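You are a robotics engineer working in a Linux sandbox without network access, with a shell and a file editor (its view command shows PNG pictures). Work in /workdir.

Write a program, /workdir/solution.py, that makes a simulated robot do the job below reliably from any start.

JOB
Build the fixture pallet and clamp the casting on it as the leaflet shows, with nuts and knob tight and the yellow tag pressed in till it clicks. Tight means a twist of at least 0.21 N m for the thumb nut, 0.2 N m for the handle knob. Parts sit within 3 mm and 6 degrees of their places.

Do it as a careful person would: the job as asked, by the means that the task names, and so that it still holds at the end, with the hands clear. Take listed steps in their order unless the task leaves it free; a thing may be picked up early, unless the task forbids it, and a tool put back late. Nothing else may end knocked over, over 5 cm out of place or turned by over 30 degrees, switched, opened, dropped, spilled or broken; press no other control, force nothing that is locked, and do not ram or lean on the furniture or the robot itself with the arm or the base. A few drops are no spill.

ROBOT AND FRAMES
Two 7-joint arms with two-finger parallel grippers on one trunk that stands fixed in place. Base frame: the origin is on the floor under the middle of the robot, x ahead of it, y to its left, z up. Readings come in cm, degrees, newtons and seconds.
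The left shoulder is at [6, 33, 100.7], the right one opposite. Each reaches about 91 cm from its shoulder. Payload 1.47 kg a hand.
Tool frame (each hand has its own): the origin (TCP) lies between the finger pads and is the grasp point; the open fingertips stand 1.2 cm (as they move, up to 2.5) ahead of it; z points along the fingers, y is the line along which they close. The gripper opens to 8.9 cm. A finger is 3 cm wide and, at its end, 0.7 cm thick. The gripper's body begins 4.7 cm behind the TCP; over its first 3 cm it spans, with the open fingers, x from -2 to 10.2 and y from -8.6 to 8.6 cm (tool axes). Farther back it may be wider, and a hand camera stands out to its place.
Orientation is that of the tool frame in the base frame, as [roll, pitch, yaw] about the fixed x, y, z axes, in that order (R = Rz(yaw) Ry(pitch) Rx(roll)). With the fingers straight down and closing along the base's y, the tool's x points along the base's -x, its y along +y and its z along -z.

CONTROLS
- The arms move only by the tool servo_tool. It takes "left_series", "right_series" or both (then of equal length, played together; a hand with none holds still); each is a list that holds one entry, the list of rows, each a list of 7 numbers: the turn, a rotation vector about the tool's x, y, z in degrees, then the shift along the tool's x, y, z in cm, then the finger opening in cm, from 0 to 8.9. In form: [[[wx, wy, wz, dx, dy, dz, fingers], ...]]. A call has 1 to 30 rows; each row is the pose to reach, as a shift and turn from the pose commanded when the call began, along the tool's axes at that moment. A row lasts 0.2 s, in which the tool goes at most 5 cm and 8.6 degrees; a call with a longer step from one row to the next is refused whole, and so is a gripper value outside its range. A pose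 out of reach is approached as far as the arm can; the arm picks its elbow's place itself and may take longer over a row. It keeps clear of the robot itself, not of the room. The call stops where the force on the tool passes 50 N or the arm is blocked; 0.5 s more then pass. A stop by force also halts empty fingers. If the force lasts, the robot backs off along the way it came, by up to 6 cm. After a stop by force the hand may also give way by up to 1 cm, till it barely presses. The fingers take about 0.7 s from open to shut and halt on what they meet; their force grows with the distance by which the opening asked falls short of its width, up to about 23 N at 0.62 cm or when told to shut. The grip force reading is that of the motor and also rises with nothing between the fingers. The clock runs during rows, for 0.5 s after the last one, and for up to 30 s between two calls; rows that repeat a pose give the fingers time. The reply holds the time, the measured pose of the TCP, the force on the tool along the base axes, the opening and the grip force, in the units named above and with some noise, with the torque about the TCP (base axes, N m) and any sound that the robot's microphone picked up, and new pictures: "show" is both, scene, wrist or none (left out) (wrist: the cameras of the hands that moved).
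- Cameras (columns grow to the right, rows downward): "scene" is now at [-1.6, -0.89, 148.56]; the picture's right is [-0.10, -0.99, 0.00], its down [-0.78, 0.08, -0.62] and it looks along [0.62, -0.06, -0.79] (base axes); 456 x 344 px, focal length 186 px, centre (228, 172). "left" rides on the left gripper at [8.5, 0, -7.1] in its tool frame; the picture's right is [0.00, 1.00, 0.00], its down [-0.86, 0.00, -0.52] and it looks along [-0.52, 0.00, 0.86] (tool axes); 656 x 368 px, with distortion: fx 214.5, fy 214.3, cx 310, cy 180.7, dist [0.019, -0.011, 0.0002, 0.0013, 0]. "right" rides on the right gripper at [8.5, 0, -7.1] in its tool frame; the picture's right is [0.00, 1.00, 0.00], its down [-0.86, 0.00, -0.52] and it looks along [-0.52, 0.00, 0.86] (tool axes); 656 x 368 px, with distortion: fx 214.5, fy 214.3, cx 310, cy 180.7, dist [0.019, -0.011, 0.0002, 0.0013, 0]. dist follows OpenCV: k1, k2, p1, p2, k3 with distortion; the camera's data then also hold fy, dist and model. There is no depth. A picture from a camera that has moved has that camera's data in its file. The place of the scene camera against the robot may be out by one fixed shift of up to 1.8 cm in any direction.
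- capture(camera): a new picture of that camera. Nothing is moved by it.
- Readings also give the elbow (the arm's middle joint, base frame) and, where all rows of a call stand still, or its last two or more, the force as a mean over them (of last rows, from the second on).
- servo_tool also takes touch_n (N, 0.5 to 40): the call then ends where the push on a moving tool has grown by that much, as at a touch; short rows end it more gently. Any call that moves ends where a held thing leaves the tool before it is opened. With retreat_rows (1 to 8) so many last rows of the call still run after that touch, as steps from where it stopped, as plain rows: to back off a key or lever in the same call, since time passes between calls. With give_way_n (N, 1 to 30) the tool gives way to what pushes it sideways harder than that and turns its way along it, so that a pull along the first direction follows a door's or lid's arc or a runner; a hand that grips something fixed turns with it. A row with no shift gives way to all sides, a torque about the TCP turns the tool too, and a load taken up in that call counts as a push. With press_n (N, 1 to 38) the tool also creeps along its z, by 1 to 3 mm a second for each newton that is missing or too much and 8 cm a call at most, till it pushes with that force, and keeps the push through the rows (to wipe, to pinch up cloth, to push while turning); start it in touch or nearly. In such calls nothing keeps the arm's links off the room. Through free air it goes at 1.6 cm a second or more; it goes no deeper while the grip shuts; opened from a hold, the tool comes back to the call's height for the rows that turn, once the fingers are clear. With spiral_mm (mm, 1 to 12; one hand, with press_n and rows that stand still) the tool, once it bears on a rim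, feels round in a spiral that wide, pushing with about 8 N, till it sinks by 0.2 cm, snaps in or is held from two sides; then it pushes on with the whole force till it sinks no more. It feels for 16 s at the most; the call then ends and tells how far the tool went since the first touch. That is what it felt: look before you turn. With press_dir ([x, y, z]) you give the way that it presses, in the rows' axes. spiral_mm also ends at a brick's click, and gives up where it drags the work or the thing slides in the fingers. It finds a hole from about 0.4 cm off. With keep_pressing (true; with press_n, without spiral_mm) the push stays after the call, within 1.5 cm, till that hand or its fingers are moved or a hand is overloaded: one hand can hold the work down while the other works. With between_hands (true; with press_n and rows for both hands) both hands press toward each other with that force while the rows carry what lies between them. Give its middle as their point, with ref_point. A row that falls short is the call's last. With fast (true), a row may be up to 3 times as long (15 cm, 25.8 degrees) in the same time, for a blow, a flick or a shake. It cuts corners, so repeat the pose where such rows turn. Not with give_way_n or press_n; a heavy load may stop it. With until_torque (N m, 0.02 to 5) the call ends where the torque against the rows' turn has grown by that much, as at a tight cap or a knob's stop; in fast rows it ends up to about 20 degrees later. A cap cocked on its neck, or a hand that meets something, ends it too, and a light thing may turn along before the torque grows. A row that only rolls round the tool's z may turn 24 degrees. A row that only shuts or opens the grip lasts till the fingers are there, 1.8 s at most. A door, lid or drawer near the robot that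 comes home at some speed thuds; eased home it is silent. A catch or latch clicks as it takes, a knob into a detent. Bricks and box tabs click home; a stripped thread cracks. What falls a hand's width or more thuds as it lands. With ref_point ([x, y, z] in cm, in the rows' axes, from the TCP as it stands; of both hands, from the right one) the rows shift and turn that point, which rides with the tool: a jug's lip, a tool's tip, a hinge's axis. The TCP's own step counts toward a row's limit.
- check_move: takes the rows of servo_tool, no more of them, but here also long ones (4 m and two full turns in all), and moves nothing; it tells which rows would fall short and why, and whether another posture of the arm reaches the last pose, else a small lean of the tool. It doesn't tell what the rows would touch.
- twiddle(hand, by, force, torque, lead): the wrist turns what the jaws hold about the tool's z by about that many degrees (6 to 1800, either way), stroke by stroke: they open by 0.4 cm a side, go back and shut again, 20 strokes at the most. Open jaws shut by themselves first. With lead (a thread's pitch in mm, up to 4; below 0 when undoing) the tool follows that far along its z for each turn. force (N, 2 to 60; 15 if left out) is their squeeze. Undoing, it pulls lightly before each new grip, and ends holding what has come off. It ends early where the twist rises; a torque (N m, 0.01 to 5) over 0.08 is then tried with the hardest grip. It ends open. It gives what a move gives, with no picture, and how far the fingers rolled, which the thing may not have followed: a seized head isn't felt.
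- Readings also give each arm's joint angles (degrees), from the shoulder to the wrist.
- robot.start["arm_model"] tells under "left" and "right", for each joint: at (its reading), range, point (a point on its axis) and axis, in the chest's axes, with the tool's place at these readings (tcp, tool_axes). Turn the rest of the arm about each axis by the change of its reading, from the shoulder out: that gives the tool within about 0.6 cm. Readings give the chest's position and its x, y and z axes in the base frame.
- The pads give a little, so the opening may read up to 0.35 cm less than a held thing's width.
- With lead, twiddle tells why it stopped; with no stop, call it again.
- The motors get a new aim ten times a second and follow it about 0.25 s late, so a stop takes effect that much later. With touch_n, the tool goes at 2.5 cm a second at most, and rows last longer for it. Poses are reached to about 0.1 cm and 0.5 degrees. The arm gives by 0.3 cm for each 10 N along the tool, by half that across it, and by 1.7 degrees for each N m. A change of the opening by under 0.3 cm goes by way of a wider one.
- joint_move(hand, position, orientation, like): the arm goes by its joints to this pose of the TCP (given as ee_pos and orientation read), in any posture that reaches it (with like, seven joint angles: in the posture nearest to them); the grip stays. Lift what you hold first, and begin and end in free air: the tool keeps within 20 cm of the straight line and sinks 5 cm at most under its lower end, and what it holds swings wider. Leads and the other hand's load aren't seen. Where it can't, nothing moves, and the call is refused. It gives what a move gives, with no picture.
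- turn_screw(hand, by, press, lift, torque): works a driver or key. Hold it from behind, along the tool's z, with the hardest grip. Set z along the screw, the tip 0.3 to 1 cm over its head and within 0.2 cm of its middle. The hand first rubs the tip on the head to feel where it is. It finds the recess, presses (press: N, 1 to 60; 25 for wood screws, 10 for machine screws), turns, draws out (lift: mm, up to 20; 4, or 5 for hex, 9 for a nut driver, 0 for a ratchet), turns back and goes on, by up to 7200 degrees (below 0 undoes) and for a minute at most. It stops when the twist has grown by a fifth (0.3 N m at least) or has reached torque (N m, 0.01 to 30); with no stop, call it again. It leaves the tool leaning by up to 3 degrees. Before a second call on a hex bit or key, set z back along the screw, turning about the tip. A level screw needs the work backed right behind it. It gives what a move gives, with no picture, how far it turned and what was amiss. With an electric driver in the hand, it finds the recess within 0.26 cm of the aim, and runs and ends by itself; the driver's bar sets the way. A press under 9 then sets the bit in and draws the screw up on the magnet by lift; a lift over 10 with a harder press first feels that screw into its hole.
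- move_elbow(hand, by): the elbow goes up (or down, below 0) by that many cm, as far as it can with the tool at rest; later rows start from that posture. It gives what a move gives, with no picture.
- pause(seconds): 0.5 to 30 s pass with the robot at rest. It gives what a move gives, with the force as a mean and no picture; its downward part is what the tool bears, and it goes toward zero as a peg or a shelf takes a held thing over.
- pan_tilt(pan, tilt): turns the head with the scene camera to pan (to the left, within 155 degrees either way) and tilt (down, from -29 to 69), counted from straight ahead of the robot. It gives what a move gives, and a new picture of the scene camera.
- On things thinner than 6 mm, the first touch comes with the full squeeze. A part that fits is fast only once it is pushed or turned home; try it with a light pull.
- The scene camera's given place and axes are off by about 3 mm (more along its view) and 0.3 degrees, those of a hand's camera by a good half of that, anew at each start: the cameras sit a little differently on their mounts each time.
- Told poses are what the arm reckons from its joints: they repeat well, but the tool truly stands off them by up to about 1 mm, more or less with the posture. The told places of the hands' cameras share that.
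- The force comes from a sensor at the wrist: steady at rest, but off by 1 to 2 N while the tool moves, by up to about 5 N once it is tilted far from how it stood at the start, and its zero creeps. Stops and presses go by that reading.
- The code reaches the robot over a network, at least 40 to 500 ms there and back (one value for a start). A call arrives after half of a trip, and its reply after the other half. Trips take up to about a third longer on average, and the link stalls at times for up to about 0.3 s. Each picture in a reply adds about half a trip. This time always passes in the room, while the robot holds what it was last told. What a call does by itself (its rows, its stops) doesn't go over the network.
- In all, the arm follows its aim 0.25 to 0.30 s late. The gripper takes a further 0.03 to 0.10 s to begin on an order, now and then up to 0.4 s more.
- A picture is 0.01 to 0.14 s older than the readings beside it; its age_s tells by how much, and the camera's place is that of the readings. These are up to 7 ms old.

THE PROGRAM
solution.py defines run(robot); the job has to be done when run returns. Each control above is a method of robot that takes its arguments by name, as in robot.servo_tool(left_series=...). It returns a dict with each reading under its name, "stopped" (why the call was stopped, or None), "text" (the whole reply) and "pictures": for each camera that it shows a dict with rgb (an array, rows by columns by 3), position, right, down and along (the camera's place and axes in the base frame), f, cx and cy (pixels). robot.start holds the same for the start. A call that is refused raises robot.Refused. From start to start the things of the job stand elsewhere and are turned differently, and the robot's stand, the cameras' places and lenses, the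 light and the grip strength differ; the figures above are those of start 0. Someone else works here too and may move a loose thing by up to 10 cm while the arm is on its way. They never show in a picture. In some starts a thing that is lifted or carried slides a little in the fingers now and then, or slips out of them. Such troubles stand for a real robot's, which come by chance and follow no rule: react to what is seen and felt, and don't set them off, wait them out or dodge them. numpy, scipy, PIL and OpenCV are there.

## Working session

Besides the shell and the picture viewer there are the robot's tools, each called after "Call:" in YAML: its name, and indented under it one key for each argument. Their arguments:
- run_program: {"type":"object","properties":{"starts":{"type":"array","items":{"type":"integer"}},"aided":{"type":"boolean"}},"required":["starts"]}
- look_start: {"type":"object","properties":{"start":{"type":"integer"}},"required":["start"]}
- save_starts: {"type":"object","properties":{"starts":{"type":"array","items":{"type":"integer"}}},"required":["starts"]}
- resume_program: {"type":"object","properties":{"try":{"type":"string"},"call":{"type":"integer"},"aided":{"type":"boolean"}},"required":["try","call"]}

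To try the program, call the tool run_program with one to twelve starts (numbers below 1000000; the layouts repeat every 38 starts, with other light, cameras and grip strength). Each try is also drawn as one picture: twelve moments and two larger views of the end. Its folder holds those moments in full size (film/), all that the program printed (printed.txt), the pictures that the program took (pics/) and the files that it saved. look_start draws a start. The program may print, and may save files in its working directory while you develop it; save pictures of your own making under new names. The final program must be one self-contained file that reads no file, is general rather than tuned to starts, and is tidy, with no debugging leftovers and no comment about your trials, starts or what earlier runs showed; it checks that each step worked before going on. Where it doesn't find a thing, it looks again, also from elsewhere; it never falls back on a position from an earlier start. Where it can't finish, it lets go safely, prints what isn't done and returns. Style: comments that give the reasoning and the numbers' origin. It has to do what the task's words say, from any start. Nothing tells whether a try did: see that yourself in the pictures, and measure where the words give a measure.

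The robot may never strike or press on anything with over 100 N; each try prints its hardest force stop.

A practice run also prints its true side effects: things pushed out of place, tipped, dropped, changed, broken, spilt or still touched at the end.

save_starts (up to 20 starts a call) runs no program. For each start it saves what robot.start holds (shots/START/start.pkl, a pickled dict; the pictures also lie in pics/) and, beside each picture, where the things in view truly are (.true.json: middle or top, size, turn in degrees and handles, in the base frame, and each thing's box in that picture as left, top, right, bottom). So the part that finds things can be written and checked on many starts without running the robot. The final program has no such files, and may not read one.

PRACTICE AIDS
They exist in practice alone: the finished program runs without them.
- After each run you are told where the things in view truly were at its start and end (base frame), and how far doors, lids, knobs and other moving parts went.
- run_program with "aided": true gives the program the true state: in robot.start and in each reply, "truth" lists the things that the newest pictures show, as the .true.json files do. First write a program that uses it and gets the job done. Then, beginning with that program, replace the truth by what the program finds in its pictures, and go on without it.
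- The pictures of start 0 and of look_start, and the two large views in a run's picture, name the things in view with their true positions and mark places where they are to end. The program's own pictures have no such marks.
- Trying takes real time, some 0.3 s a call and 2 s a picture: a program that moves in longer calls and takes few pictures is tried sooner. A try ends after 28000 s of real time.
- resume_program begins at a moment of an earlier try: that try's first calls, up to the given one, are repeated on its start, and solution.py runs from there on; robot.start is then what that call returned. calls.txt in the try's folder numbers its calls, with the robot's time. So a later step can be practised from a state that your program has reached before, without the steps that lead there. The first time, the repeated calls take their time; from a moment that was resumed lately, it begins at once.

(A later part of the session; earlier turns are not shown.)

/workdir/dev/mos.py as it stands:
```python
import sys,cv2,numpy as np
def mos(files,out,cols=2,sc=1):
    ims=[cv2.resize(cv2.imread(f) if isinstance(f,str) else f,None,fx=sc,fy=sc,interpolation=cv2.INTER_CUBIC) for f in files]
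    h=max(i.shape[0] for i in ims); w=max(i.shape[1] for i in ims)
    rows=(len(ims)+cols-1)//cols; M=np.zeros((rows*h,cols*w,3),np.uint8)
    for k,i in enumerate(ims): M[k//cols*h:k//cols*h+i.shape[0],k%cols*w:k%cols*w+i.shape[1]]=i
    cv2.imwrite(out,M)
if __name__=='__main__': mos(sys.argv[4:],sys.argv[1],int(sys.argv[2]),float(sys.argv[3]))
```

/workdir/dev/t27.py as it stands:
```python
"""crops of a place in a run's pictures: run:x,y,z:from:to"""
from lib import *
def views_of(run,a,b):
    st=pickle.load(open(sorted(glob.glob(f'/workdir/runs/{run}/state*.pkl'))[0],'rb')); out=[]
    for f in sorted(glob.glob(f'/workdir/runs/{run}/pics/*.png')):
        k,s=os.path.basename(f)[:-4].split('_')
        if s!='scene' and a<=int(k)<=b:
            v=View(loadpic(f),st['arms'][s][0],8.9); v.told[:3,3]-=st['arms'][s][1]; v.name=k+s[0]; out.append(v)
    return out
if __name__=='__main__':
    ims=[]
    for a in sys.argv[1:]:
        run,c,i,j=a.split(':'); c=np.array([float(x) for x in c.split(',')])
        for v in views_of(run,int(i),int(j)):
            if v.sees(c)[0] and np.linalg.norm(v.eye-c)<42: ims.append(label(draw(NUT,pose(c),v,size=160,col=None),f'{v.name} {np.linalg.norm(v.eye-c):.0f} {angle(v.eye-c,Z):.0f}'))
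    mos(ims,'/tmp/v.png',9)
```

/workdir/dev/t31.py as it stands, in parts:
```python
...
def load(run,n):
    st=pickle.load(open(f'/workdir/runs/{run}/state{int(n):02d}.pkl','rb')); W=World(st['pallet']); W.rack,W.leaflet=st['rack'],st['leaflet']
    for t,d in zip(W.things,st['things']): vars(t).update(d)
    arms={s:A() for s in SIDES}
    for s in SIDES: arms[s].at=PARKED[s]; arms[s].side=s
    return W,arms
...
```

View /tmp/m.png

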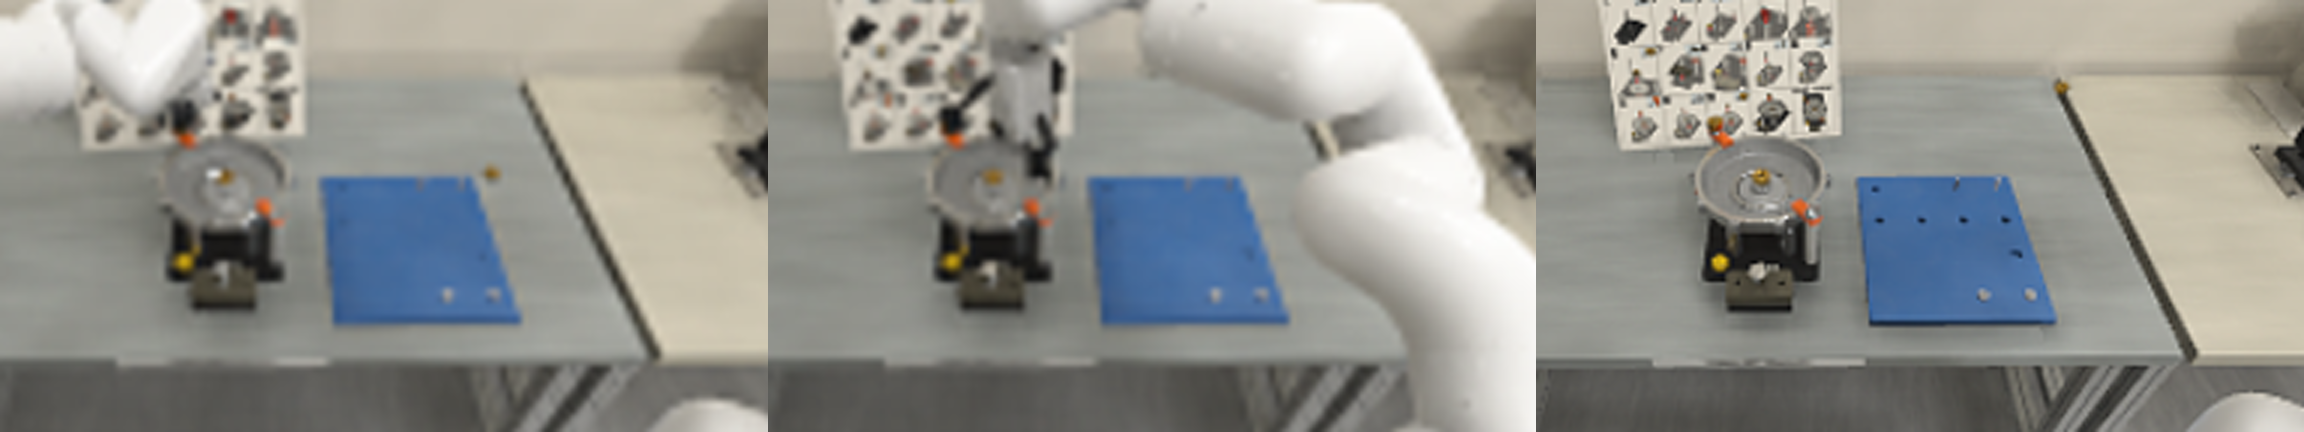

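```bash
cd /workdir; sed -n 60,127p src/5_find.py; echo ...; sed -n 148,262p src/5_find.py; echo ...; sed -n 296,495p src/5_find.py
```

```text
    def chart(self, view):
        """Each place's hue and brightness against its surroundings, and whether the view shows it from near enough."""
        u, v, depth = (a.reshape(190, -1) for a in view.project(self.places))
        shown = np.float32(sample(view.free, u, v) * (depth > 3)
                           * (np.linalg.norm(self.places - view.eye, axis=1) < 45).reshape(u.shape))
        colours = sample(view.balanced(), u, v) * shown[..., None] * np.float32([3, 3, 1])
        return colours - blur(colours, 10) / (blur(shown, 10)[..., None] + 1e-3), shown

    @functools.lru_cache(20)
    def change(self, view):
        """The difference from the likest of the earlier pictures, from 0 for their grain to 1; 1 where unseen."""
        (colours, shown), least = self.chart(view), np.ones((190, 414), np.float32)
        for earlier, shown_then in self.before:
            both = shown * shown_then
            if both.any():
                differs = blur(np.minimum(abs(colours - earlier).sum(2), 0.4) * both, 2) / (blur(both, 2) + 1e-3)
                least = np.minimum(least, np.where(both > 0, differs, 1))
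        return ramp(least - (np.percentile(least[least < 1], 30) if least.min() < 1 else 0), 0.04, 0.12)

    def novelty(self, points, views):
        """What has really come there shows in all of the views."""
        x, y, _ = np.moveaxis(np.round(apply(inverse(self.corner), points) / 0.3).astype(int), -1, 0)
        return np.min([self.change(view).take(414 * x + y, mode='clip') for view in views], 0)


class World:
    """What is known of the table: the pallet, the rack, the leaflet and the parts."""

    def __init__(self, pallet):
        self.pallet, self.rack, self.leaflet = pallet, None, None
        self.things = [Thing(shape) for shape in INVENTORY]
        self.blanks = []        # (shape, place) where a closer look showed no such part
        self.comparison, self.first_places = None, {}

    def on_pallet(self, point):
        return apply(self.pallet, [point])[0]

    def others(self, thing=None):
        return [other for other in self.things if other.pose is not None and other is not thing]

    def loose(self, shape=None):
        return [thing for thing in self.things if not thing.placed and shape in (None, thing.shape)]

    def on_rack(self, places):
        return apply(self.rack, np.pad(places, ((0, 0), (0, 1))))

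    def on_table(self, points, margin=0):
        """The table runs from 24.5 before the pallet's middle and 60 to either side; the leaflet closes it off."""
        x, y, _ = np.moveaxis(apply(inverse(self.pallet), points), -1, 0)
        inside = (x > margin - 24.5) & (x < 32) & (abs(y) < 60 - margin)
        if self.leaflet is not None:
            q = apply(inverse(self.leaflet), points)
            inside &= (q[..., 2] > margin) | (abs(q[..., 1]) > 23.5 + margin)
        return inside

    def floor(self, points, shape=None):
        """The height of the table, rack, pallet or casting that a part of that shape would rest on at points."""
        x, y, _ = np.moveaxis(apply(inverse(self.pallet), points), -1, 0)
        height = np.full(x.shape, TABLE)
        for near, far, half, top in PALLET_BLOCKS:
            height = np.where((x > near) & (x < far) & (abs(y) < half), top, height)
        if self.rack is not None:
            q = apply(inverse(self.rack), points)
            height = np.where((abs(q[..., 0]) < 15.5) & (abs(q[..., 1]) < 13.5), TABLE + 1.6, height)
        casting = self.things[-1]
        if casting.pose is not None and shape is not CASTING:
            inside = np.linalg.norm(points[..., :2] - casting.place[:2], axis=-1) < 9.1
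...

    def settled(self, shape, poses, ground=None):
        return pose(poses[:, :3, 3] - np.outer(self.gap(shape, poses, ground), Z), poses[:, :3, :3])

    def unsteady(self, shape, poses, ground):
        """The penalty on a leaning part: 0.05 for what so much freedom gains by chance, and more if it hangs in the air,
        sinks in or has nothing to lean on.
        """
        points = apply(poses, shape.surface)
        heights = points[..., 2]
        leans = np.where(heights < ground.top(points, 0.4) + 0.25, heights, 0).max(1) > heights.min(1) + 0.4
        return 0.05 + 0.4 * np.maximum(abs(self.gap(shape, poses, ground)) - 0.15, 0) + 0.1 * ~leans

    def find_rack(self, views):
        places = grid(span(-25, 25, 2), span(-55, 55, 2), [TABLE + 0.8 - PLATE])
        poses = self.pallet @ pose(places)
        start = poses[match(RACK, poses, views, 3, 4)[1].argmax()]
        start, _ = fit(RACK, start, views, (2, 2, 0, 0, 0, 5))
        self.rack, score = fit(RACK, start, views, (0.4, 0.4, 0, 0, 0, 1.5))
        if score < 0.25:
            self.rack = None
        return self.rack is not None

    def find_leaflet(self, views, scene):
        """It stands behind the pallet, leaning back by 30 degrees; the head sees all of it, the hands its foot."""
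        sheet = spin(Y, -60) @ pose((15.9, 0, 0))
        starts = grid(span(12, 34, 1), span(-36, 36, 1.5), span(-20, 20, 4))
        poses = self.pallet @ pose(np.c_[starts[:, :2], np.full(len(starts), TABLE - PLATE)],
                                   turn(np.outer(starts[:, 2], Z))) @ sheet
        best = poses[np.argsort(-merit(LEAFLET, poses, [scene], 1.5, 2))[:200]]
        start = best[merit(LEAFLET, best, views + [scene], 3, 2).argmax()]
        self.leaflet, score = fit(LEAFLET, start, views + [scene], (1, 1.2, 0, 0, 0, 3), rounds=9)
        return score

    def studs(self):
        return apply(self.pallet, np.vstack([CENTRE_STUD, HANDLE_STUD, CLAMP_STUDS, DOWELS]))

    def heights(self, without=(), also=()):
        """A map of the top of everything; cell (i, j) lies at x = i CELL, y = j CELL - 100."""
        top = np.full((int(130 / CELL), int(200 / CELL)), TABLE, np.float32)

        def cover(points, height):
            outline = cv2.convexHull(np.round((points[:, 1::-1] + (100, 0)) / CELL).astype(np.int32))
            x, y, w, h = cv2.boundingRect(outline)
            patch = top[max(y, 0):y + h, max(x, 0):x + w]
            mask = np.zeros(patch.shape, np.uint8)
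            if mask.size:
                cv2.fillConvexPoly(mask, outline - np.int32([max(x, 0), max(y, 0)]), 1)
                patch[mask > 0] = np.maximum(patch[mask > 0], height)

        for near, far, half, height in PALLET_BLOCKS:
            cover(apply(self.pallet, grid((near, far), (-half, half), [0])), height)
        for sign in (1, -1):        # what stands on the neighbouring tables
            cover(apply(self.pallet, grid((-25, 50), (70 * sign, 80 * sign), [0])), TABLE + 22)
        for x, y, z in self.studs():
            cover(circle(0.4, 0, 8, x, y), z)
        if self.rack is not None:
            cover(apply(self.rack, grid((-15.5, 15.5), (-13.5, 13.5), [0])), TABLE + 1.6)
            for x, y in RACK_PINS:
                cover(apply(self.rack, circle(0.4, 0, 8, x, y)), TABLE + (2.9 if x < 0 else 5.0))
        if self.leaflet is not None:
            for up in span(-15.5, 15.5, 1.0):       # in strips, with 0.5 to spare and the stand behind
                strip = apply(self.leaflet, grid([up], (-21.5, 21.5), [0.5]))
                cover(np.vstack([strip, strip + 12 * unit(self.leaflet[:3, 0] * (1, 1, 0))]), strip[0, 2] + 0.9)
        for thing in self.things + list(also):
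            if thing.pose is None or thing in without:
                continue
            if thing.shape is CASTING:
                for a in range(0, 360, 6):
                    for inner, height in ((9.0, 1.7), (8.0, -0.4)):     # the wall thickens towards the floor
                        cover(apply(thing.pose @ spin(Z, a), grid((inner, 10.1), (-0.6, 0.6), [0])),
                              thing.place[2] + height)
                for x, y, _ in LUGS:
                    cover(apply(thing.pose, circle(0.65, 1.7, 8, x, y)), thing.place[2] + 1.7)
                cover(apply(thing.pose, circle(9.1, 0, 40)), thing.place[2] - 1.2)
                cover(apply(thing.pose, circle(4.75, 0, 24)), thing.place[2] - 0.8)
                continue
            for size, low, high in thing.shape.solids + ([(0.87, 1, 2.7)] if thing.shape.ball else []):
                points = apply(thing.pose, grid((-size[0], size[0]), (-size[1], size[1]), (low, high)) if np.ndim(size)
                               else np.vstack([circle(size, low, 16), circle(size, high, 16)]))
                cover(points, points[:, 2].max())
        return top

    def hide(self, views, others):
        """Marks in the views what the tall ones among the other parts cover."""
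        bodies = [apply(thing.pose, thing.shape.surface[::3]) for thing in others if thing.shape is not CASTING]
        bodies = [points for points in bodies if points[:, 2].max() > TABLE + 4]
        for view in views:
            view.hide(bodies)

    def screened(self, place, eye):
        """Whether the plate is in the line of sight."""
        return place[2] < PLATE and self.floor(place + (eye - place) * (PLATE - place[2]) / (eye[2] - place[2]),
                                               CASTING) == PLATE

    def possible(self, shape, poses, others):
        """Which poses lie on the table, clear of the studs, the other parts and the rack's and pallet's sides."""
        points = apply(poses, shape.inside[::2])
        clear = self.on_table(poses[:, None, :3, 3]) & (points[..., 2] > self.floor(points, shape) - 0.1)
        for other in others:
            if np.linalg.norm(poses[:, :3, 3] - other.place, axis=1).min() < shape.radius + other.shape.radius + 1:
                local = apply(inverse(other.pose), points)
                clear &= ~other.shape.holds(local, 0.15)
                if other.shape is CASTING:      # something may have fallen into it, but not into its wall
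                    clear &= (abs(np.hypot(local[..., 0], local[..., 1]) - 9.6) > 1.3) | (local[..., 2] < -3)
        if shape.round:     # lying, it can't have a stud or a dowel through it
            feet = apply(inverse(poses), np.c_[self.studs()[:, :2], np.full(6, PLATE + 0.7)])
            clear &= ~shape.holds(feet).any(1, keepdims=True) | (abs(poses[:, 2, 2:3]) > 0.5)
        pins = self.studs()[:4, :2]
        if self.rack is not None and shape not in (WASHER, SLEEVE):
            pins = np.vstack([pins, self.on_rack(RACK_PINS)[:, :2]])
        apart_by = np.linalg.norm(poses[:, None, :2, 3] - pins, axis=2).min(1)
        low = apply(poses, shape.surface[::4])[..., 2].min(1) < np.maximum(self.floor(poses[:, :3, 3], shape), PLATE) + 1
        return clear.all(1) & low & ((apart_by > 0.9) | (poses[:, 2, 3] > PLATE + 3))

...
    def sure(self, thing):
        """Whether a thing fits well, and is not a small one so near an edge that it may be leaning on it."""
        edge = np.ptp(self.floor(apply(thing.pose, thing.shape.surface * 1.35))) > 0.5
        return thing.merit > SURE[thing.shape] and not (edge and thing.shape in (NUT, TAG, FINGER))

    def lean(self, thing, views, ground):
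        """Tries whether a part that fits poorly at rest fits better leaning, as against the rack's edge."""
        shape = thing.shape
        views = nearest(views, thing.place)
        poses = pose(thing.place + RANDOM.normal(0, 0.5, (2500, 3)), Rotation.random(2500, RANDOM).as_matrix())
        poses = self.settled(shape, poses, ground)
        poses = poses[np.argsort(-merit(shape, poses, views, 1.5, 2))]
        starts = [thing.pose] + list(poses[:3])
        T, score = max((self.refine(shape, start, views, 0.3, ground) for start in starts), key=lambda r: r[1])
        score -= self.doubt(shape, T, views)
        off_rest = angle(abs(T[2, :3]), np.eye(3)) if shape is FINGER else \
            [abs(angle(T[:3, 2], Z) - angle(axes[:, 2], Z)) for axes, _ in RESTS[shape]]
        if score > thing.merit + 0.1 * (min(off_rest) < 16):        # hardly a lean
            thing.pose, thing.merit, thing.leaning = T, score, True

    def caught(self, views):
        """The casting, if it has come down on the studs or with its hole over the spigot: no map of heights tells how."""
        middle = self.on_pallet((0, 0, 8))
        views = nearest(views, middle) or views
        poses = pose(middle + RANDOM.normal(0, 2.5, (60000, 3)), turn(RANDOM.normal(0, 15, (60000, 3)) * (1, 1, 0)))
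        T, score = fit(CASTING, poses[merit(CASTING, poses, views, 3, 4).argmax()], views, (1, 1, 1, 5, 5, 5), rounds=12)
        return Thing(CASTING, T, score - 0.1)

    def remember(self, views):
        """Keeps the first survey, and where the parts stood of those kinds that were all seen clearly."""
        self.comparison = Comparison(self, views)
        self.first_places = {shape: np.array([thing.place for thing in self.loose(shape)]) for shape in RESTS
                             if all(thing.merit > 0.8 * SURE[shape] for thing in self.loose(shape))}

    def unchanged(self, shape, points, views):
        """How surely nothing has come to the points since the first survey, which showed no such part there."""
        places = self.first_places.get(shape)
        # If one of them has turned out not to be there, the true one may have been overlooked.
        if places is None or any(s is shape and np.linalg.norm(places - p, axis=1).min() < 1 for s, p in self.blanks):
            return np.zeros(len(points))
        elsewhere = np.linalg.norm(points[:, None, :2] - places[:, :2], axis=2).min(1) > shape.radius + 1
        return elsewhere * (1 - self.comparison.novelty(points, views))

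    def doubt(self, shape, T, views):
        """What speaks against a part at T: an earlier look in vain, or that the place looks as it always did."""
        blanks = sum(s is shape and np.linalg.norm(p - T[:3, 3]) < 3 for s, p in self.blanks)
        doubt = 0.15 * min(blanks, 0.5 if shape.colour in BRIGHT else 3)        # a bright colour leaves little doubt
        x, y, _ = (inverse(self.pallet) @ T)[:3, 3]
        # The tan end of the pallet's base looks like a lying bar.
        doubt += 0.25 * (lying_bar(shape, T[None]) and abs(x - 13.5) < 1.5 and abs(y) < 6)
        if not self.comparison:     # parts get onto the pallet only by falling
            return doubt + 0.2 * (self.floor(T[:3, 3], CASTING).item() > PLATE - 1)
        return doubt + 0.5 * max(self.unchanged(shape, apply(T, shape.inside), views).mean() - 0.3, 0)

    def search(self, shape, views, others, near=None, radius=14, rests=None, count=3, ground=None):
        """Candidates for a part, best first, from a sweep over the ways it can rest at every free place.

        Given the ground, it is a sweep over the ways it can lie askew across an edge or another part.
        """
        step = 1.0 if shape is BLOCK or ground and shape in (SPIGOT, CASTING) else 0.6
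        places = apply(self.pallet, grid(span(-25, 32, step), span(-60, 60, step), [TABLE - PLATE]))
        places = places[self.on_table(places)
                        & (near is None or np.linalg.norm(places[:, :2] - near[:2], axis=1) < radius)]
        if shape is not CASTING:        # its middle is a hole
            places = places[self.unchanged(shape, places, views) < 0.6]
        places[:, 2] = self.floor(places, shape)
        if ground:
            places = places[ground.top(places, round(shape.radius)) > places[:, 2] + 0.4]
        found = []
        for axes, period in rests or RESTS[shape]:
            middles = places - Z * (shape.surface @ axes.T)[:, 2].min()
            if self.rack is not None and axes is UPRIGHT and shape in (WASHER, SLEEVE, POST, TAG, DATUM):
                fixtures = self.on_rack(RACK_PINS if shape in (WASHER, SLEEVE) else RACK_HOLES)
                middles = np.vstack([middles, self.settled(shape, pose(fixtures))[:, :3, 3]])
            yaws = np.arange(0, period, min(20, 50 / shape.radius)) if period and shape is not CASTING else [0]
            # Where every turn has to be tried, only the likelier places can be afforded.
            middles = middles[promising(shape, middles, views, 2000 if len(yaws) > 1 else None)]
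            poses = np.concatenate([slumped(shape, middles, yaw, axes, ground) if ground
                                    else pose(middles, turn(Z * yaw) @ axes) for yaw in yaws])
            poses = poses[self.possible(shape, poses, others)] if len(poses) else poses
            if not len(poses):
                continue
            poses = poses[np.argsort(-merit(shape, poses, views, 3, 4))[:1500]]
            poses = poses[np.argsort(-merit(shape, poses, views, 1.5, 2))]
            left = count
            while len(poses) and left > 0:
                thing = Thing(shape, *self.work_out(shape, poses[0], views, ground, period == 360))
                doubt = self.doubt(shape, thing.pose, views)
                thing.merit -= doubt + 0.15 * (shape is POST and axes is INVERTED)      # a fall hardly ever ends so
                thing.leaning = bool(ground)
                possible = self.possible(shape, thing.pose[None], others)[0]
                found += [thing] if possible else []
                left -= 1 if possible and doubt < 0.1 else 0.25
                poses = poses[np.linalg.norm(poses[:, :2, 3] - poses[0, :2, 3], axis=1) > 1.5]
        return sorted(found, key=lambda thing: -thing.merit)

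    def identify(self, wanted, views, near=None, radius=14):
        """Gives poses to the wanted things, as far as the views show them.

        Parts that are easily told go first, since each takes its place from the rest. Standing posts hide much,
        so they come early; lying ones are hard to see and come late.
        """
        for thing in wanted:
            thing.pose, thing.merit, thing.checked, thing.perched = None, 0.0, 0, False
        order = [CASTING], [BLOCK], [SPIGOT], [PILLAR], [SLEEVE], [WASHER], [DATUM], \
            [POST], [FINGER], [NUT, TAG], [POST], [KNOB]
        for i, kinds in enumerate(order):
            early = kinds in order[i + 1:]
            group = [thing for thing in wanted if thing.shape in kinds and thing.pose is None]
            if not group:
                continue
            others = self.others()
            shapes = [shape for shape in kinds if any(thing.shape is shape for thing in group)]
            self.hide(views, [] if CASTING in kinds else others)      # it is too big to be hidden
            found, best = [], []
            for stage in ['upright'] + ([] if early else ['fallen', 'leaning', 'askew']):
                # What already fits very well would only use up the later stages' candidates.
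                known = others + [t for t in best if self.sure(t) and t.merit > SURE[t.shape] + 0.1]
                ground = Obstacles(self.heights()) if stage in ('leaning', 'askew') else None
                for shape in shapes:
                    rests = {'upright': RESTS[shape][:1], 'fallen': RESTS[shape][1:],
                             'askew': FLATTEST.get(shape)}.get(stage)
                    if rests:
                        found += self.search(shape, views, known, near, radius, rests, len(group) + 2, ground)
                if stage == 'askew' and CASTING in kinds:
                    found.append(self.caught(views))
                for thing in apart(found)[:len(group) + 1] if stage == 'leaning' else []:
                    if thing.shape.radius < 3 and thing.merit > -0.1 and not self.sure(thing):
                        for twin in [Thing(shape, thing.pose, -1.0)
                                     for shape in shapes if shape is not thing.shape] + [thing]:
                            self.lean(twin, views, ground)
                            found.append(twin)
                best = apart(found, [thing.shape for thing in group])
                if sum(self.sure(t) or stage == 'leaning' and t.merit > 0.85 * SURE[t.shape] for t in best) == len(group):
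                    break
            for thing in group:
                mine = next((t for t in best if t.shape is thing.shape
                             and t.merit > (0.9 if early else 0.45) * SURE[t.shape]), None)
                if mine:
                    best.remove(mine)
                    thing.pose, thing.merit, thing.leaning = mine.pose, mine.merit, mine.leaning


def apart(candidates, shapes=None):
    """The best candidates that don't overlap; with shapes, one for each entry at the most."""
    kept, shapes = [], shapes and list(shapes)
    for thing in sorted(candidates, key=lambda t: -t.merit / SURE[t.shape]):
        inside = apply(thing.pose, np.vstack([thing.shape.inside, [0, 0, 0]]))
        if (shapes is None or thing.shape in shapes) and \
                not any(k.shape.holds(apply(inverse(k.pose), inside), 0.2).mean() > 0.2 for k in kept):
            kept.append(thing)
            if shapes is not None:
                shapes.remove(thing.shape)
    return kept


def slumped(shape, middles, yaw, axes, ground):
    """Poses over the middles, each tilted as brings the part lowest. Those that stay level are left out."""
    tilted = turn(Z * yaw) @ turn(np.vstack([np.zeros(3)] + [circle(a, 0, 8) for a in (8, 16, 25, 35)])) @ axes
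    under = shape.surface[(shape.surface @ axes.T)[:, 2] < -0.25]
    offsets = (under[::len(under) // 50 + 1] @ np.swapaxes(tilted, 1, 2)).astype(np.float32)
    heights = np.array([(ground.top(middles[:, None].astype(np.float32) + o, 0) - o[:, 2]).max(1) for o in offsets])
    best = heights.argmin(0)
    return pose(np.c_[middles[:, :2], heights.min(0)], tilted[best])[best > 0]


def lookalikes(shape, T):
    """What a sweep is too coarse to tell from T: the part with its ends swapped, or a stubby one turned any other way.

    If it is lying, its main body stays where it is.
    """
    if shape.round and abs(T[2, 2]) > 0.99:
        return [T @ spin(X, 180)]
    middle = pose(Z * np.mean(shape.solids[0][1:]))
    body = T @ middle
    if shape in FLATTEST:
        return [body @ spin(X if shape.round else Z, 180) @ inverse(middle)]
    return pose(body[:3, 3]) @ spin(Z, np.arange(45, 360, 45)) @ pose(axes=body[:3, :3]) @ inverse(middle)


def nearest(views, place, count=4):
    return sorted((v for v in views if v.sees(place)[0]), key=lambda v: np.linalg.norm(v.eye - place))[:count]


def promising(shape, middles, views, count):
    """Indices of the middles that are worth a closer look: of the part's colour, with edges round about."""
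    sums = np.zeros((3, len(middles)))
    for view in views:
        shown = np.flatnonzero(view.sees(middles))
        if len(shown):
            u, v, _ = view.project(middles[shown])
            sums[:, shown] += sample(view.around(shape.colour), u[None], v[None])[0].T
    colour, busy = sums[:2] / (sums[2] + 0.01)
    if count is None and shape.colour in ('light', 'steel'):       # they have the table's colour
        return np.flatnonzero(sums[2] > 0.5)
    order = np.argsort(-busy * colour)[:count]
    return order[colour[order] > 0.2]
```

```bash
cd /workdir; sed -n 690,725p runs/027_start102/calls.txt; python - <<'EOF'
import cv2, numpy as np, json
fs=['700_right','706_right','711_right','713_right','714_right','718_right']
ims=[]
for f in fs:
    im=cv2.imread(f'runs/027_start102/pics/{f}.png'); j=json.load(open(f'runs/027_start102/pics/{f}.json'))
    print(f,{k:(np.round(v,2).tolist() if isinstance(v,list) else v) for k,v in j.items() if k in('position','along','age_s','time_s')})
    cv2.putText(im,f,(5,20),0,.6,(0,255,255),2); ims.append(im)
cv2.imwrite('/tmp/m.png',np.vstack([np.hstack(ims[i:i+2]) for i in (0,2,4)]))
EOF
ls runs/027_start102/pics/*.png | sed 's/.*\///' | awk -F_ '$1>560 && $1<720' | tr '\n' ' '
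```

```text
690 1581.7 s servo_tool
691 1583.8 s servo_tool
692 1587.6 s servo_tool
693 1592.8 s servo_tool
694 1595.4 s servo_tool
695 1598.4 s servo_tool
696 1603.5 s servo_tool
697 1609.6 s servo_tool
698 1614.0 s servo_tool
699 1616.3 s servo_tool
700 1618.2 s servo_tool
701 1620.6 s servo_tool
702 1622.8 s servo_tool
703 1626.7 s servo_tool
704 1631.8 s servo_tool
705 1634.4 s servo_tool
706 1637.5 s servo_tool
707 1642.7 s servo_tool
708 1648.0 s servo_tool
709 1648.9 s servo_tool
710 1649.8 s servo_tool
711 1650.6 s servo_tool
712 1653.5 s servo_tool
713 1655.4 s joint_move
714 1659.9 s servo_tool
715 1662.1 s servo_tool
716 1664.1 s servo_tool
717 1666.5 s servo_tool
718 1668.7 s servo_tool
719 1672.4 s servo_tool
720 1677.6 s servo_tool
721 1681.0 s servo_tool
722 1684.0 s servo_tool
723 1689.2 s servo_tool
724 1693.2 s servo_tool
725 1694.1 s servo_tool
700_right {'position': [86.44, -40.58, 95.37], 'along': [-0.28, 0.0, -0.96], 'age_s': 0.036}
706_right {'position': [64.3, -3.04, 94.98], 'along': [-0.04, -0.38, -0.92], 'age_s': 0.041}
711_right {'position': [58.78, 2.19, 99.0], 'along': [0.19, -0.48, -0.85], 'age_s': 0.027}
713_right {'position': [55.04, -21.67, 98.98], 'along': [0.33, 0.41, -0.85], 'age_s': 0.031}
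714_right {'position': [74.66, -19.44, 99.0], 'along': [-0.4, 0.32, -0.86], 'age_s': 0.015}
718_right {'position': [72.07, -39.58, 102.79], 'along': [-0.11, 0.01, -0.99], 'age_s': 0.027}
700_right.png 706_right.png 711_right.png 713_right.png 714_right.png 717_left.png 717_right.png 718_left.png 718_right.png 719_left.png 719_right.png 
```

View /tmp/m.png

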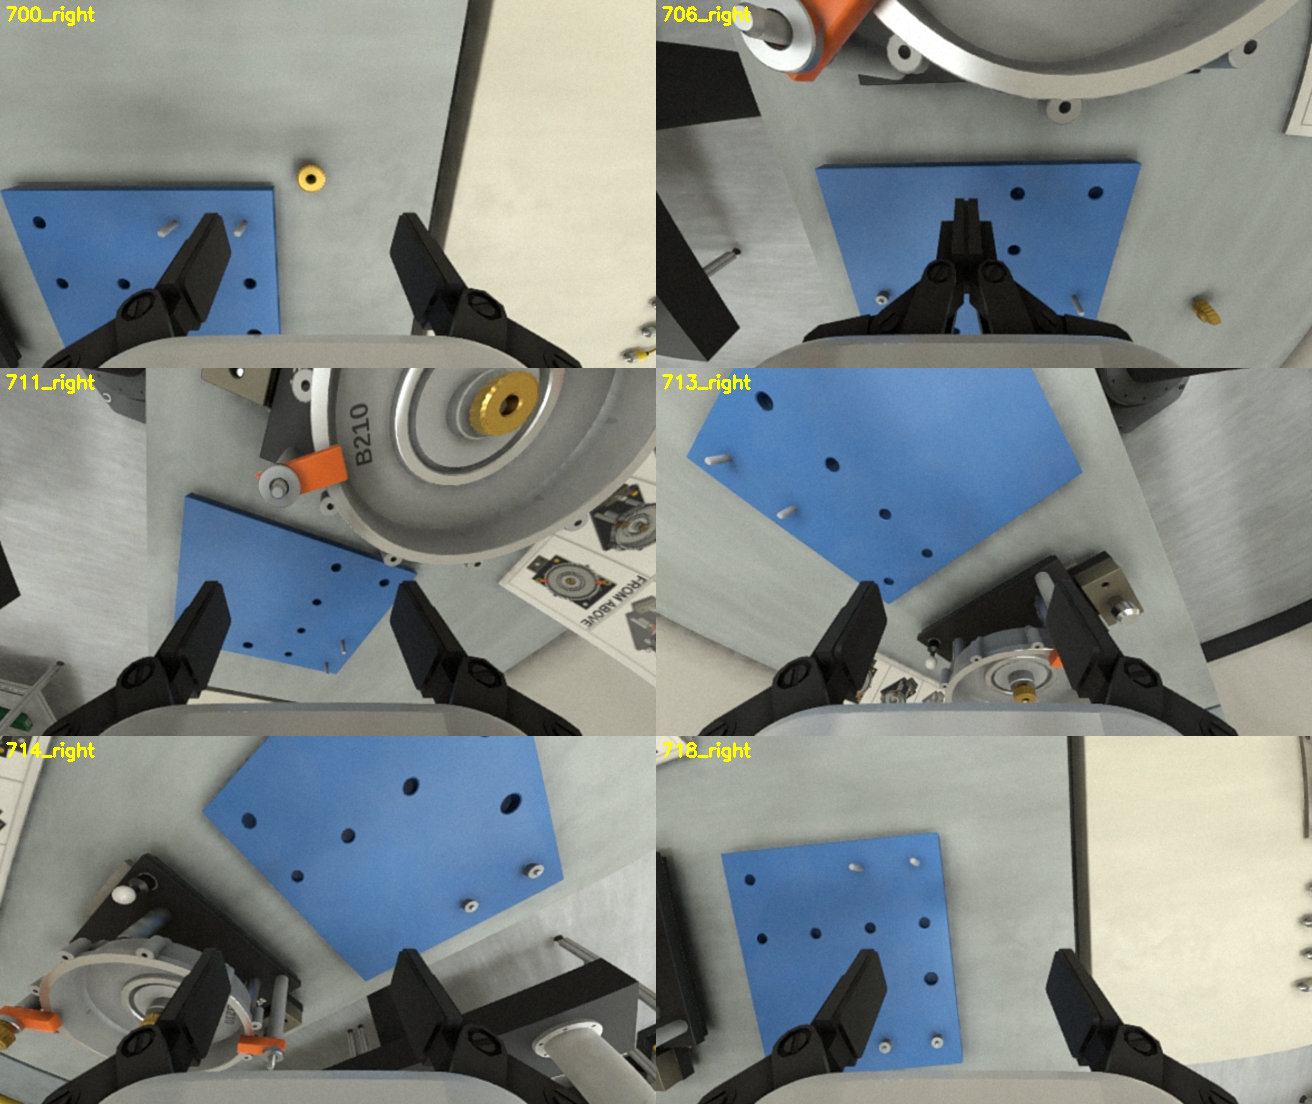

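```bash
cd /workdir; grep -n "\.min(\|np\.min(" src/3_vision.py src/4_world.py src/5_find.py | cut -c1-170; grep -n -A48 "^def match" src/3_vision.py; ls dev; sed -n 1,40p dev/t32.py
```

```text
src/3_vision.py:77:            if depth.min() > 2:
src/3_vision.py:182:            weight = free.min(1) / depth.mean(1, keepdims=True)
src/3_vision.py:183:            sums[:, chunk] += (weight * (sides.mean(1) + sides.min(1)) / 2).sum(1), weight.sum(1)
src/3_vision.py:197:        weight = facing * sample(view.open, u, v).min(1) / depth.mean(1)
src/3_vision.py:251:        score += (np.clip(light[..., 1:].mean(2) - light[..., 0], -0.3, 0.6) * free.min(2)).sum(1)
src/3_vision.py:262:        uneven += sample(view.balanced(), u, v).std(1).sum(1) * sample(view.open, u, v).min() * facing ** 2 / depth.mean()
src/5_find.py:78:        return ramp(least - (np.percentile(least[least < 1], 30) if least.min() < 1 else 0), 0.04, 0.12)
src/5_find.py:83:        return np.min([self.change(view).take(414 * x + y, mode='clip') for view in views], 0)
src/5_find.py:138:        gap = (apply(poses, shape.surface)[..., 2] - under).min(-1)
src/5_find.py:143:                in_hole = upright & (np.linalg.norm(local - RACK_HOLES, axis=2).min(1) < 0.6)
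src/5_find.py:146:                gap -= 0.8 * (np.linalg.norm(local - RACK_PINS, axis=2).min(1) < 0.6)
src/5_find.py:158:        leans = np.where(heights < ground.top(points, 0.4) + 0.25, heights, 0).max(1) > heights.min(1) + 0.4
src/5_find.py:248:            if np.linalg.norm(poses[:, :3, 3] - other.place, axis=1).min() < shape.radius + other.shape.radius + 1:
src/5_find.py:259:        apart_by = np.linalg.norm(poses[:, None, :2, 3] - pins, axis=2).min(1)
src/5_find.py:260:        low = apply(poses, shape.surface[::4])[..., 2].min(1) < np.maximum(self.floor(poses[:, :3, 3], shape), PLATE) + 1
src/5_find.py:334:        if places is None or any(s is shape and np.linalg.norm(places - p, axis=1).min() < 1 for s, p in self.blanks):
src/5_find.py:336:        elsewhere = np.linalg.norm(points[:, None, :2] - places[:, :2], axis=2).min(1) > shape.radius + 1
src/5_find.py:366:            middles = places - Z * (shape.surface @ axes.T)[:, 2].min()
src/5_find.py:459:    return pose(np.c_[middles[:, :2], heights.min(0)], tilted[best])[best > 0]
142:def match(shape, poses, views, softness=0, thin=1):
143-    """For each pose: how well the outline lies on edges, how well the colour fits, and the pixels of outline seen."""
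144-    sums = np.zeros((4, len(poses)))
145-    kind = 'coloured' if shape.colour in BRIGHT else 'glaring' if lying_bar(shape, poses) else 'plain'
146-    for view in views:
147-        shown = np.flatnonzero(view.sees(poses[:, :3, 3])) if len(poses) > 500 else np.arange(len(poses))
148-        for chunk in np.array_split(shown, len(shown) // 1000 + 1) if len(shown) else []:
149-            T, which = shape.facing(poses[chunk], view.eye)
150-            edges = shape.outlines[which, ::thin]
151-            u, v, depth = view.project(edges[..., :3], T)
152-            du, dv, _ = view.project(edges[..., :3] + edges[..., 3:], T)
153-            du, dv = du - u, dv - v
154-            length = np.hypot(du, dv) + 1e-6
155-            found = sample(view.edges(softness, kind), u, v)
156-            weight = length * thin * (depth > 3)
157-            along = (found[..., 0] * (dv * dv - du * du) - found[..., 1] * 2 * du * dv) / length ** 2
158-            sums[:2, chunk] += (weight * along).sum(1), (weight * found[..., 2]).sum(1)
159-            u, v, depth = view.project(shape.inside, T)
160-            found = sample(view.colour(shape.colour), u, v)
161-            if shape.ball:      # from above, the bright ball hides the dark body
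162-                found[which >= 26, :, 0] = 0.75 * found[which >= 26, :, 1]
163-            sums[2:, chunk] += (found / depth[..., None]).sum(1).T
164-    # The added 30 pixels of outline keep a scrap at the picture's border from scoring high.
165-    return sums[0] / (sums[1] + 30), sums[2] / (sums[3] + 1e-6), sums[1]
166-
167-
168-def warmth(shape, poses, views):
169-    """How clearly a lying steel bar or knob stands out on both sides.
170-
171-    Its outline drowns in its own shadow and glare, but it mirrors the room and so is some 3 % redder than the table.
172-    """
173-    radius, low, high = shape.solids[0]
174-    points = grid([0], np.array([-1.6, -0.45, 0.45, 1.6]) * radius, np.linspace(low + 0.3, high - 0.3, 6))
175-    sums = np.zeros((2, len(poses)))
176-    for view in views:
177-        shown = np.flatnonzero(view.sees(poses[:, :3, 3]))
178-        for chunk in np.array_split(shown, len(shown) // 5000 + 1) if len(shown) else []:
179-            u, v, depth = view.project(points, shape.facing(poses[chunk], view.eye)[0])
180-            red, free = np.moveaxis(sample(view.redness(), u, v).reshape(-1, 4, 6, 2), -1, 0)
181-            sides = np.clip((red[:, 1:3].mean(1, keepdims=True) - red[:, ::3]) / 0.025, -0.5, 1)
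182-            weight = free.min(1) / depth.mean(1, keepdims=True)
183-            sums[:, chunk] += (weight * (sides.mean(1) + sides.min(1)) / 2).sum(1), weight.sum(1)
184-    return sums[0] / (sums[1] + 0.05)
185-
186-
187-def unevenness(shape, poses, views):
188-    """The spread of log brightness over the top of a nut or the tag, where that faces the cameras: up to 0.05 on the
189-    flat head, twice that or more if the part lies otherwise. The outline fits about as well in any attitude.
190-    """
base0.py
base1.py
build.py
c.sh
cal14.pkl
cam.py
core.py
drop.py
exp.py
footer.py
j.py
lib.py
m1.py
m2.py
m3.py
m4.py
mos.py
n.sh
pk.py
q.py
q2.py
rep.py
s.py
t1.py
t10.py
t11.py
t12.py
t13.py
t14.py
t15.py
t16.py
t17.py
t18.py
t19.py
t2.py
t20.py
t21.py
t22.py
t23.py
t24.py
t25.py
t26.py
t27.py
t28.py
t29.py
t3.py
t30.py
t31.py
t32.py
t33.py
t34.py
t35.py
t4.py
t5.py
t6.py
t7.py
t8.py
t9.py
v.py
wrap.py
x1.py
x2.py
x3.py
x4.py
"""candidates for a shape in a run's k-th survey: run:state:shape:k[:x,y,r]"""
from lib import *
from t27 import views_of
from t31 import load
def note(*a): pass
@functools.cache
def ranges(run):
    L,R=({int(os.path.basename(f)[:3]) for f in glob.glob(f'/workdir/runs/{run}/pics/*_{x}.json')} for x in ('left','right'))
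    both=sorted(L&R)[1:]
    return [(both[i],both[i+8]) for i in range(0,len(both)-8,9)]
def setup(run,n,k):
    W,arms=load(run,n); W0,_=load(run,0)
    W0.remember(views_of(run,*ranges(run)[0])); W.first=W.first_views=getattr(W0,"first_views",None); W.comparison=getattr(W0,"comparison",None); W.first_places=W0.first_places
    return W,views_of(run,*ranges(run)[int(k)])
if __name__=='__main__':
    ims=[]
    for a in sys.argv[1:]:
        if ':' not in a: print(a,ranges(a)); continue
        run,n,name,k,*c=a.split(':'); W,views=setup(run,n,k); shape=globals()[name]
        others=[t for t in W.others() if t.placed or t.shape is not shape]; W.hide(views,others); t0=time.time()
        near,r=(None,14) if not c else (np.array(eval(c[0])[:2]+(0,)),eval(c[0])[2])
        found=apart(W.search(shape,views,others,near,r,count=4)); print(a,len(views),f'{time.time()-t0:.0f}s')
        for t in found[:6]:
            old=nearest(W.first,t.place); 
            print('  ',t.place,t.pose[:3,2],f'm {t.merit:.2f} old {merit(shape,t.pose[None],old)[0] if old else -9:.2f} warm {warmth(shape,t.pose[None],nearest(views,t.place))[0]:.2f}')
            ims.append(label(draw(shape,t.pose,(nearest(views,t.place) or views)[0],size=150),f'{t.merit:.2f} {t.place[0]:.0f},{t.place[1]:.0f}'))
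        ims+= [ims[-1]*0]*(-len(ims)%6)
    if ims: mos(ims,'/tmp/v.png',6)
```

```bash
cd /workdir/dev; cat lib.py | head -50; grep -n -A12 "def views_of" t27.py; sed -n 1,40p t8.py; ls ../runs/027_start102/pics/*.png | head -26 | sed 's/.*\///' | tr '\n' ' '; nproc
```

```text
import glob, json, pickle, sys, time, os
sys.path.insert(0,'/workdir/dev')
for f in sorted(glob.glob('/workdir/src/[0-9]*.py')): exec(compile(open(f).read(), f, 'exec'))
from mos import mos
np.set_printoptions(precision=2, suppress=True, linewidth=200)
def loadpic(path):
    d=json.load(open(path.replace('.png','.json'))); d['rgb']=cv2.imread(path)[:,:,::-1].copy(); return d
def draw(shape,T,view,half=None,size=240,col=(255,0,255),gamma=.8):
    u,v,d=view.project(T[None,:3,3]); half=half or (shape.radius*1.35+.3)*view.K[0,0]/d[0]
    s=size/2/half; A=np.array([[s,0,size/2-s*u[0]],[0,s,size/2-s*v[0]]])
    im=cv2.warpAffine(view.rgb[:,:,::-1],A,(size,size),flags=cv2.INTER_CUBIC); im=(255*(im/255.)**gamma).astype(np.uint8)
    if col:
        TT,E=shape.facing(T[None],view.eye); E=shape.outlines[E]; u,v,_=view.project(E[...,:3],TT); vis=np.abs(E[...,3:]).sum(-1)
        for a,b,w in zip(u[0],v[0],vis[0]):
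            if w: cv2.circle(im,(int((a*s+A[0,2])*16),int((b*s+A[1,2])*16)),16,col,-1,cv2.LINE_AA,4)
    return im
def label(im,t): cv2.putText(im,t,(2,12),0,.42,(0,0,0),3); cv2.putText(im,t,(2,12),0,.42,(0,255,255),1); return im
RUNS=sorted(glob.glob('/workdir/runs/011_*')+glob.glob('/workdir/runs/008_*')+glob.glob('/workdir/runs/01[56]_*'),key=lambda r:int(r.split('start')[1]))
def survey_data(run):
    views={s:[View(loadpic(f),opening=8.9) for f in sorted(glob.glob(f'{run}/pics/*_{s}.png'))[1:]] for s in ('left','right')}
    scene=View(loadpic(sorted(glob.glob(f'{run}/pics/*_scene.png'))[-1]))
    truth=pickle.load(open(f'{run}/truth.pkl','rb')) if os.path.exists(f'{run}/truth.pkl') else []
    truth=[dict(t,name=t['name'].replace('data ','')) for t in truth if 'pallet' not in t['name']]
    return views,scene,truth
def calibrated(run):
    views,scene,truth=survey_data(run); f=f'{run}/cal.pkl'
    if not os.path.exists(f):
        P,err,n=calibrate(views,rough_pallet(scene)); pickle.dump((P,err,{s:views[s][0].mount for s in views}),open(f,'wb'))
    P,err,m=pickle.load(open(f,'rb'))
    for s in views:
        for v in views[s]: v.mount=m[s]
    return views,scene,truth,P,err
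KINDS={s.name:s for s in (POST,TAG,DATUM,PILLAR,SPIGOT,NUT,BLOCK,KNOB,SLEEVE,CASTING,FINGER,WASHER)}
def best_views(views,p,n=4):
    vs=[v for v in views if v.sees(p)[0]]
    return sorted(vs,key=lambda v:np.linalg.norm(v.eye-p))[:n]
def plane_pic(views,T,w,h,s):
    """median picture of the rectangle +-w/2 (x, rows) by +-h/2 (y, columns) in frame T"""
    a=-(np.arange(int(w*s))+.5)/s+w/2; b=-(np.arange(int(h*s))+.5)/s+h/2
    P=apply(T,grid(a,b,[0])); st=[]
    for v in views:
        u,w_,d=v.project(P); u=u.reshape(len(a),-1); w_=w_.reshape(len(a),-1)
        im=sample(v.rgb,u,w_).astype(np.float32); ok=(sample(v.free*255,u,w_)>250)&(d.reshape(len(a),-1)>3); im[~ok]=np.nan; st.append(im)
    import warnings; warnings.simplefilter('ignore')
    return np.nan_to_num(np.nanmedian(st,0))[:,:,::-1].astype(np.uint8).copy()
def ticks(im,w,h,s,st=5):
    for x in np.arange(-100,100,st):
        r=int((w/2-x)*s); c=int((h/2-x)*s)
        cv2.line(im,(0,r),(im.shape[1],r),(0,200,0)); cv2.putText(im,str(x),(0,r-1),0,.4,(255,0,255))
        cv2.line(im,(c,0),(c,im.shape[0]),(0,200,0)); cv2.putText(im,str(x),(c,10),0,.4,(255,0,255))
3:def views_of(run,a,b):
4-    st=pickle.load(open(sorted(glob.glob(f'/workdir/runs/{run}/state*.pkl'))[0],'rb')); out=[]
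5-    for f in sorted(glob.glob(f'/workdir/runs/{run}/pics/*.png')):
6-        k,s=os.path.basename(f)[:-4].split('_')
7-        if s!='scene' and a<=int(k)<=b:
8-            v=View(loadpic(f),st['arms'][s][0],8.9); v.told[:3,3]-=st['arms'][s][1]; v.name=k+s[0]; out.append(v)
9-    return out
10-if __name__=='__main__':
11-    ims=[]
12-    for a in sys.argv[1:]:
13-        run,c,i,j=a.split(':'); c=np.array([float(x) for x in c.split(',')])
14-        for v in views_of(run,int(i),int(j)):
15-            if v.sees(c)[0] and np.linalg.norm(v.eye-c)<42: ims.append(label(draw(NUT,pose(c),v,size=160,col=None),f'{v.name} {np.linalg.norm(v.eye-c):.0f} {angle(v.eye-c,Z):.0f}'))
from lib import *
cv2.setNumThreads(1)
def one(run):
    views,scene,truth,P,err=calibrated(run); V=views['left']+views['right']
    W=World(P)
    if not os.path.exists(run+'/fix.pkl'):
        scene.told[:3,3]+=P[:3,3]-rough_pallet(scene)[:3,3]
        W.find_rack(V); s=W.find_leaflet(V,scene); pickle.dump((W.rack,W.leaflet),open(run+'/fix.pkl','wb'))
    W.rack,W.leaflet=pickle.load(open(run+'/fix.pkl','rb')); t=time.time()
    W.identify(W.things,V); n=run.split('start')[1]; out=f'{n} {time.time()-t:.0f}s'; last=None; ims=[]
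    for th in sorted(W.things,key=lambda t:t.shape.name):
        if th.pose is None: out+=f' {th.shape.name[-4:]}:NONE'; continue
        tr=[x for x in truth if x['name']==th.shape.name and np.linalg.norm(th.place-x['centre'])<.5]; tilt=angle(th.pose[:3,2],Z)
        ok='?' if not tr else '' if min(abs(tr[0]['tilt']-tilt),abs(180-tr[0]['tilt']-tilt))<7 else f'!{tr[0]["tilt"]}'
        if th.shape is CASTING and tr and abs(wrap(tr[0]['yaw']-bearing(th.pose[:3,0]),36))>2: ok+=f"yaw{wrap(tr[0]['yaw']-bearing(th.pose[:3,0]),36):.0f}"
        if th.shape is FINGER and tr and abs(wrap(tr[0]['yaw']-bearing(th.pose[:3,0])))>4: ok+=f"yaw{wrap(tr[0]['yaw']-bearing(th.pose[:3,0])):.0f}"
        if tilt>1 or th.merit<.8*SURE[th.shape] or ok.startswith(('!','y')):
            out+=f' {th.shape.name[-4:]}:{int(th.merit*100)}'+(f'@{tilt:.0f}' if tilt>1 else '')+'L'*th.leaning+ok
            ims.append(label(draw(th.shape,th.pose,min(V,key=lambda v:np.linalg.norm(v.eye-th.place)+50*(v.free[tuple(np.clip(np.int32(v.project([th.place])[1::-1]).ravel(),0,[367,655]))]==0)),size=150),f'{n} {th.merit:.2f} {tilt:.0f}{ok}'))
    for x in truth:
        if not any(th.pose is not None and th.shape.name==x['name'] and np.linalg.norm(th.place-x['centre'])<.5 for th in W.things): out+=f'\n   MISSED {x["name"]} {x["centre"]} {x["tilt"]}'
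    pickle.dump([(th.shape.name,th.pose,th.merit,th.leaning) for th in W.things],open(run+'/found.pkl','wb'))
    return out,ims
if __name__=='__main__':
    from multiprocessing import Pool
    I=[]
    with Pool(2,maxtasksperchild=2) as p:
        for o,ims in p.imap(one,RUNS if len(sys.argv)<2 else [r for r in RUNS if r.split('start')[1] in sys.argv[1:]]): print(o,flush=True); I+=ims
    mos(I,'/tmp/a.png',12)
000_left.png 000_right.png 000_scene.png 003_scene.png 004_left.png 004_right.png 005_left.png 005_right.png 006_left.png 006_right.png 008_left.png 008_right.png 009_left.png 009_right.png 011_left.png 011_right.png 013_left.png 013_right.png 014_left.png 014_right.png 016_left.png 016_right.png 020_right.png 028_right.png 035_right.png 039_left.png 2
```

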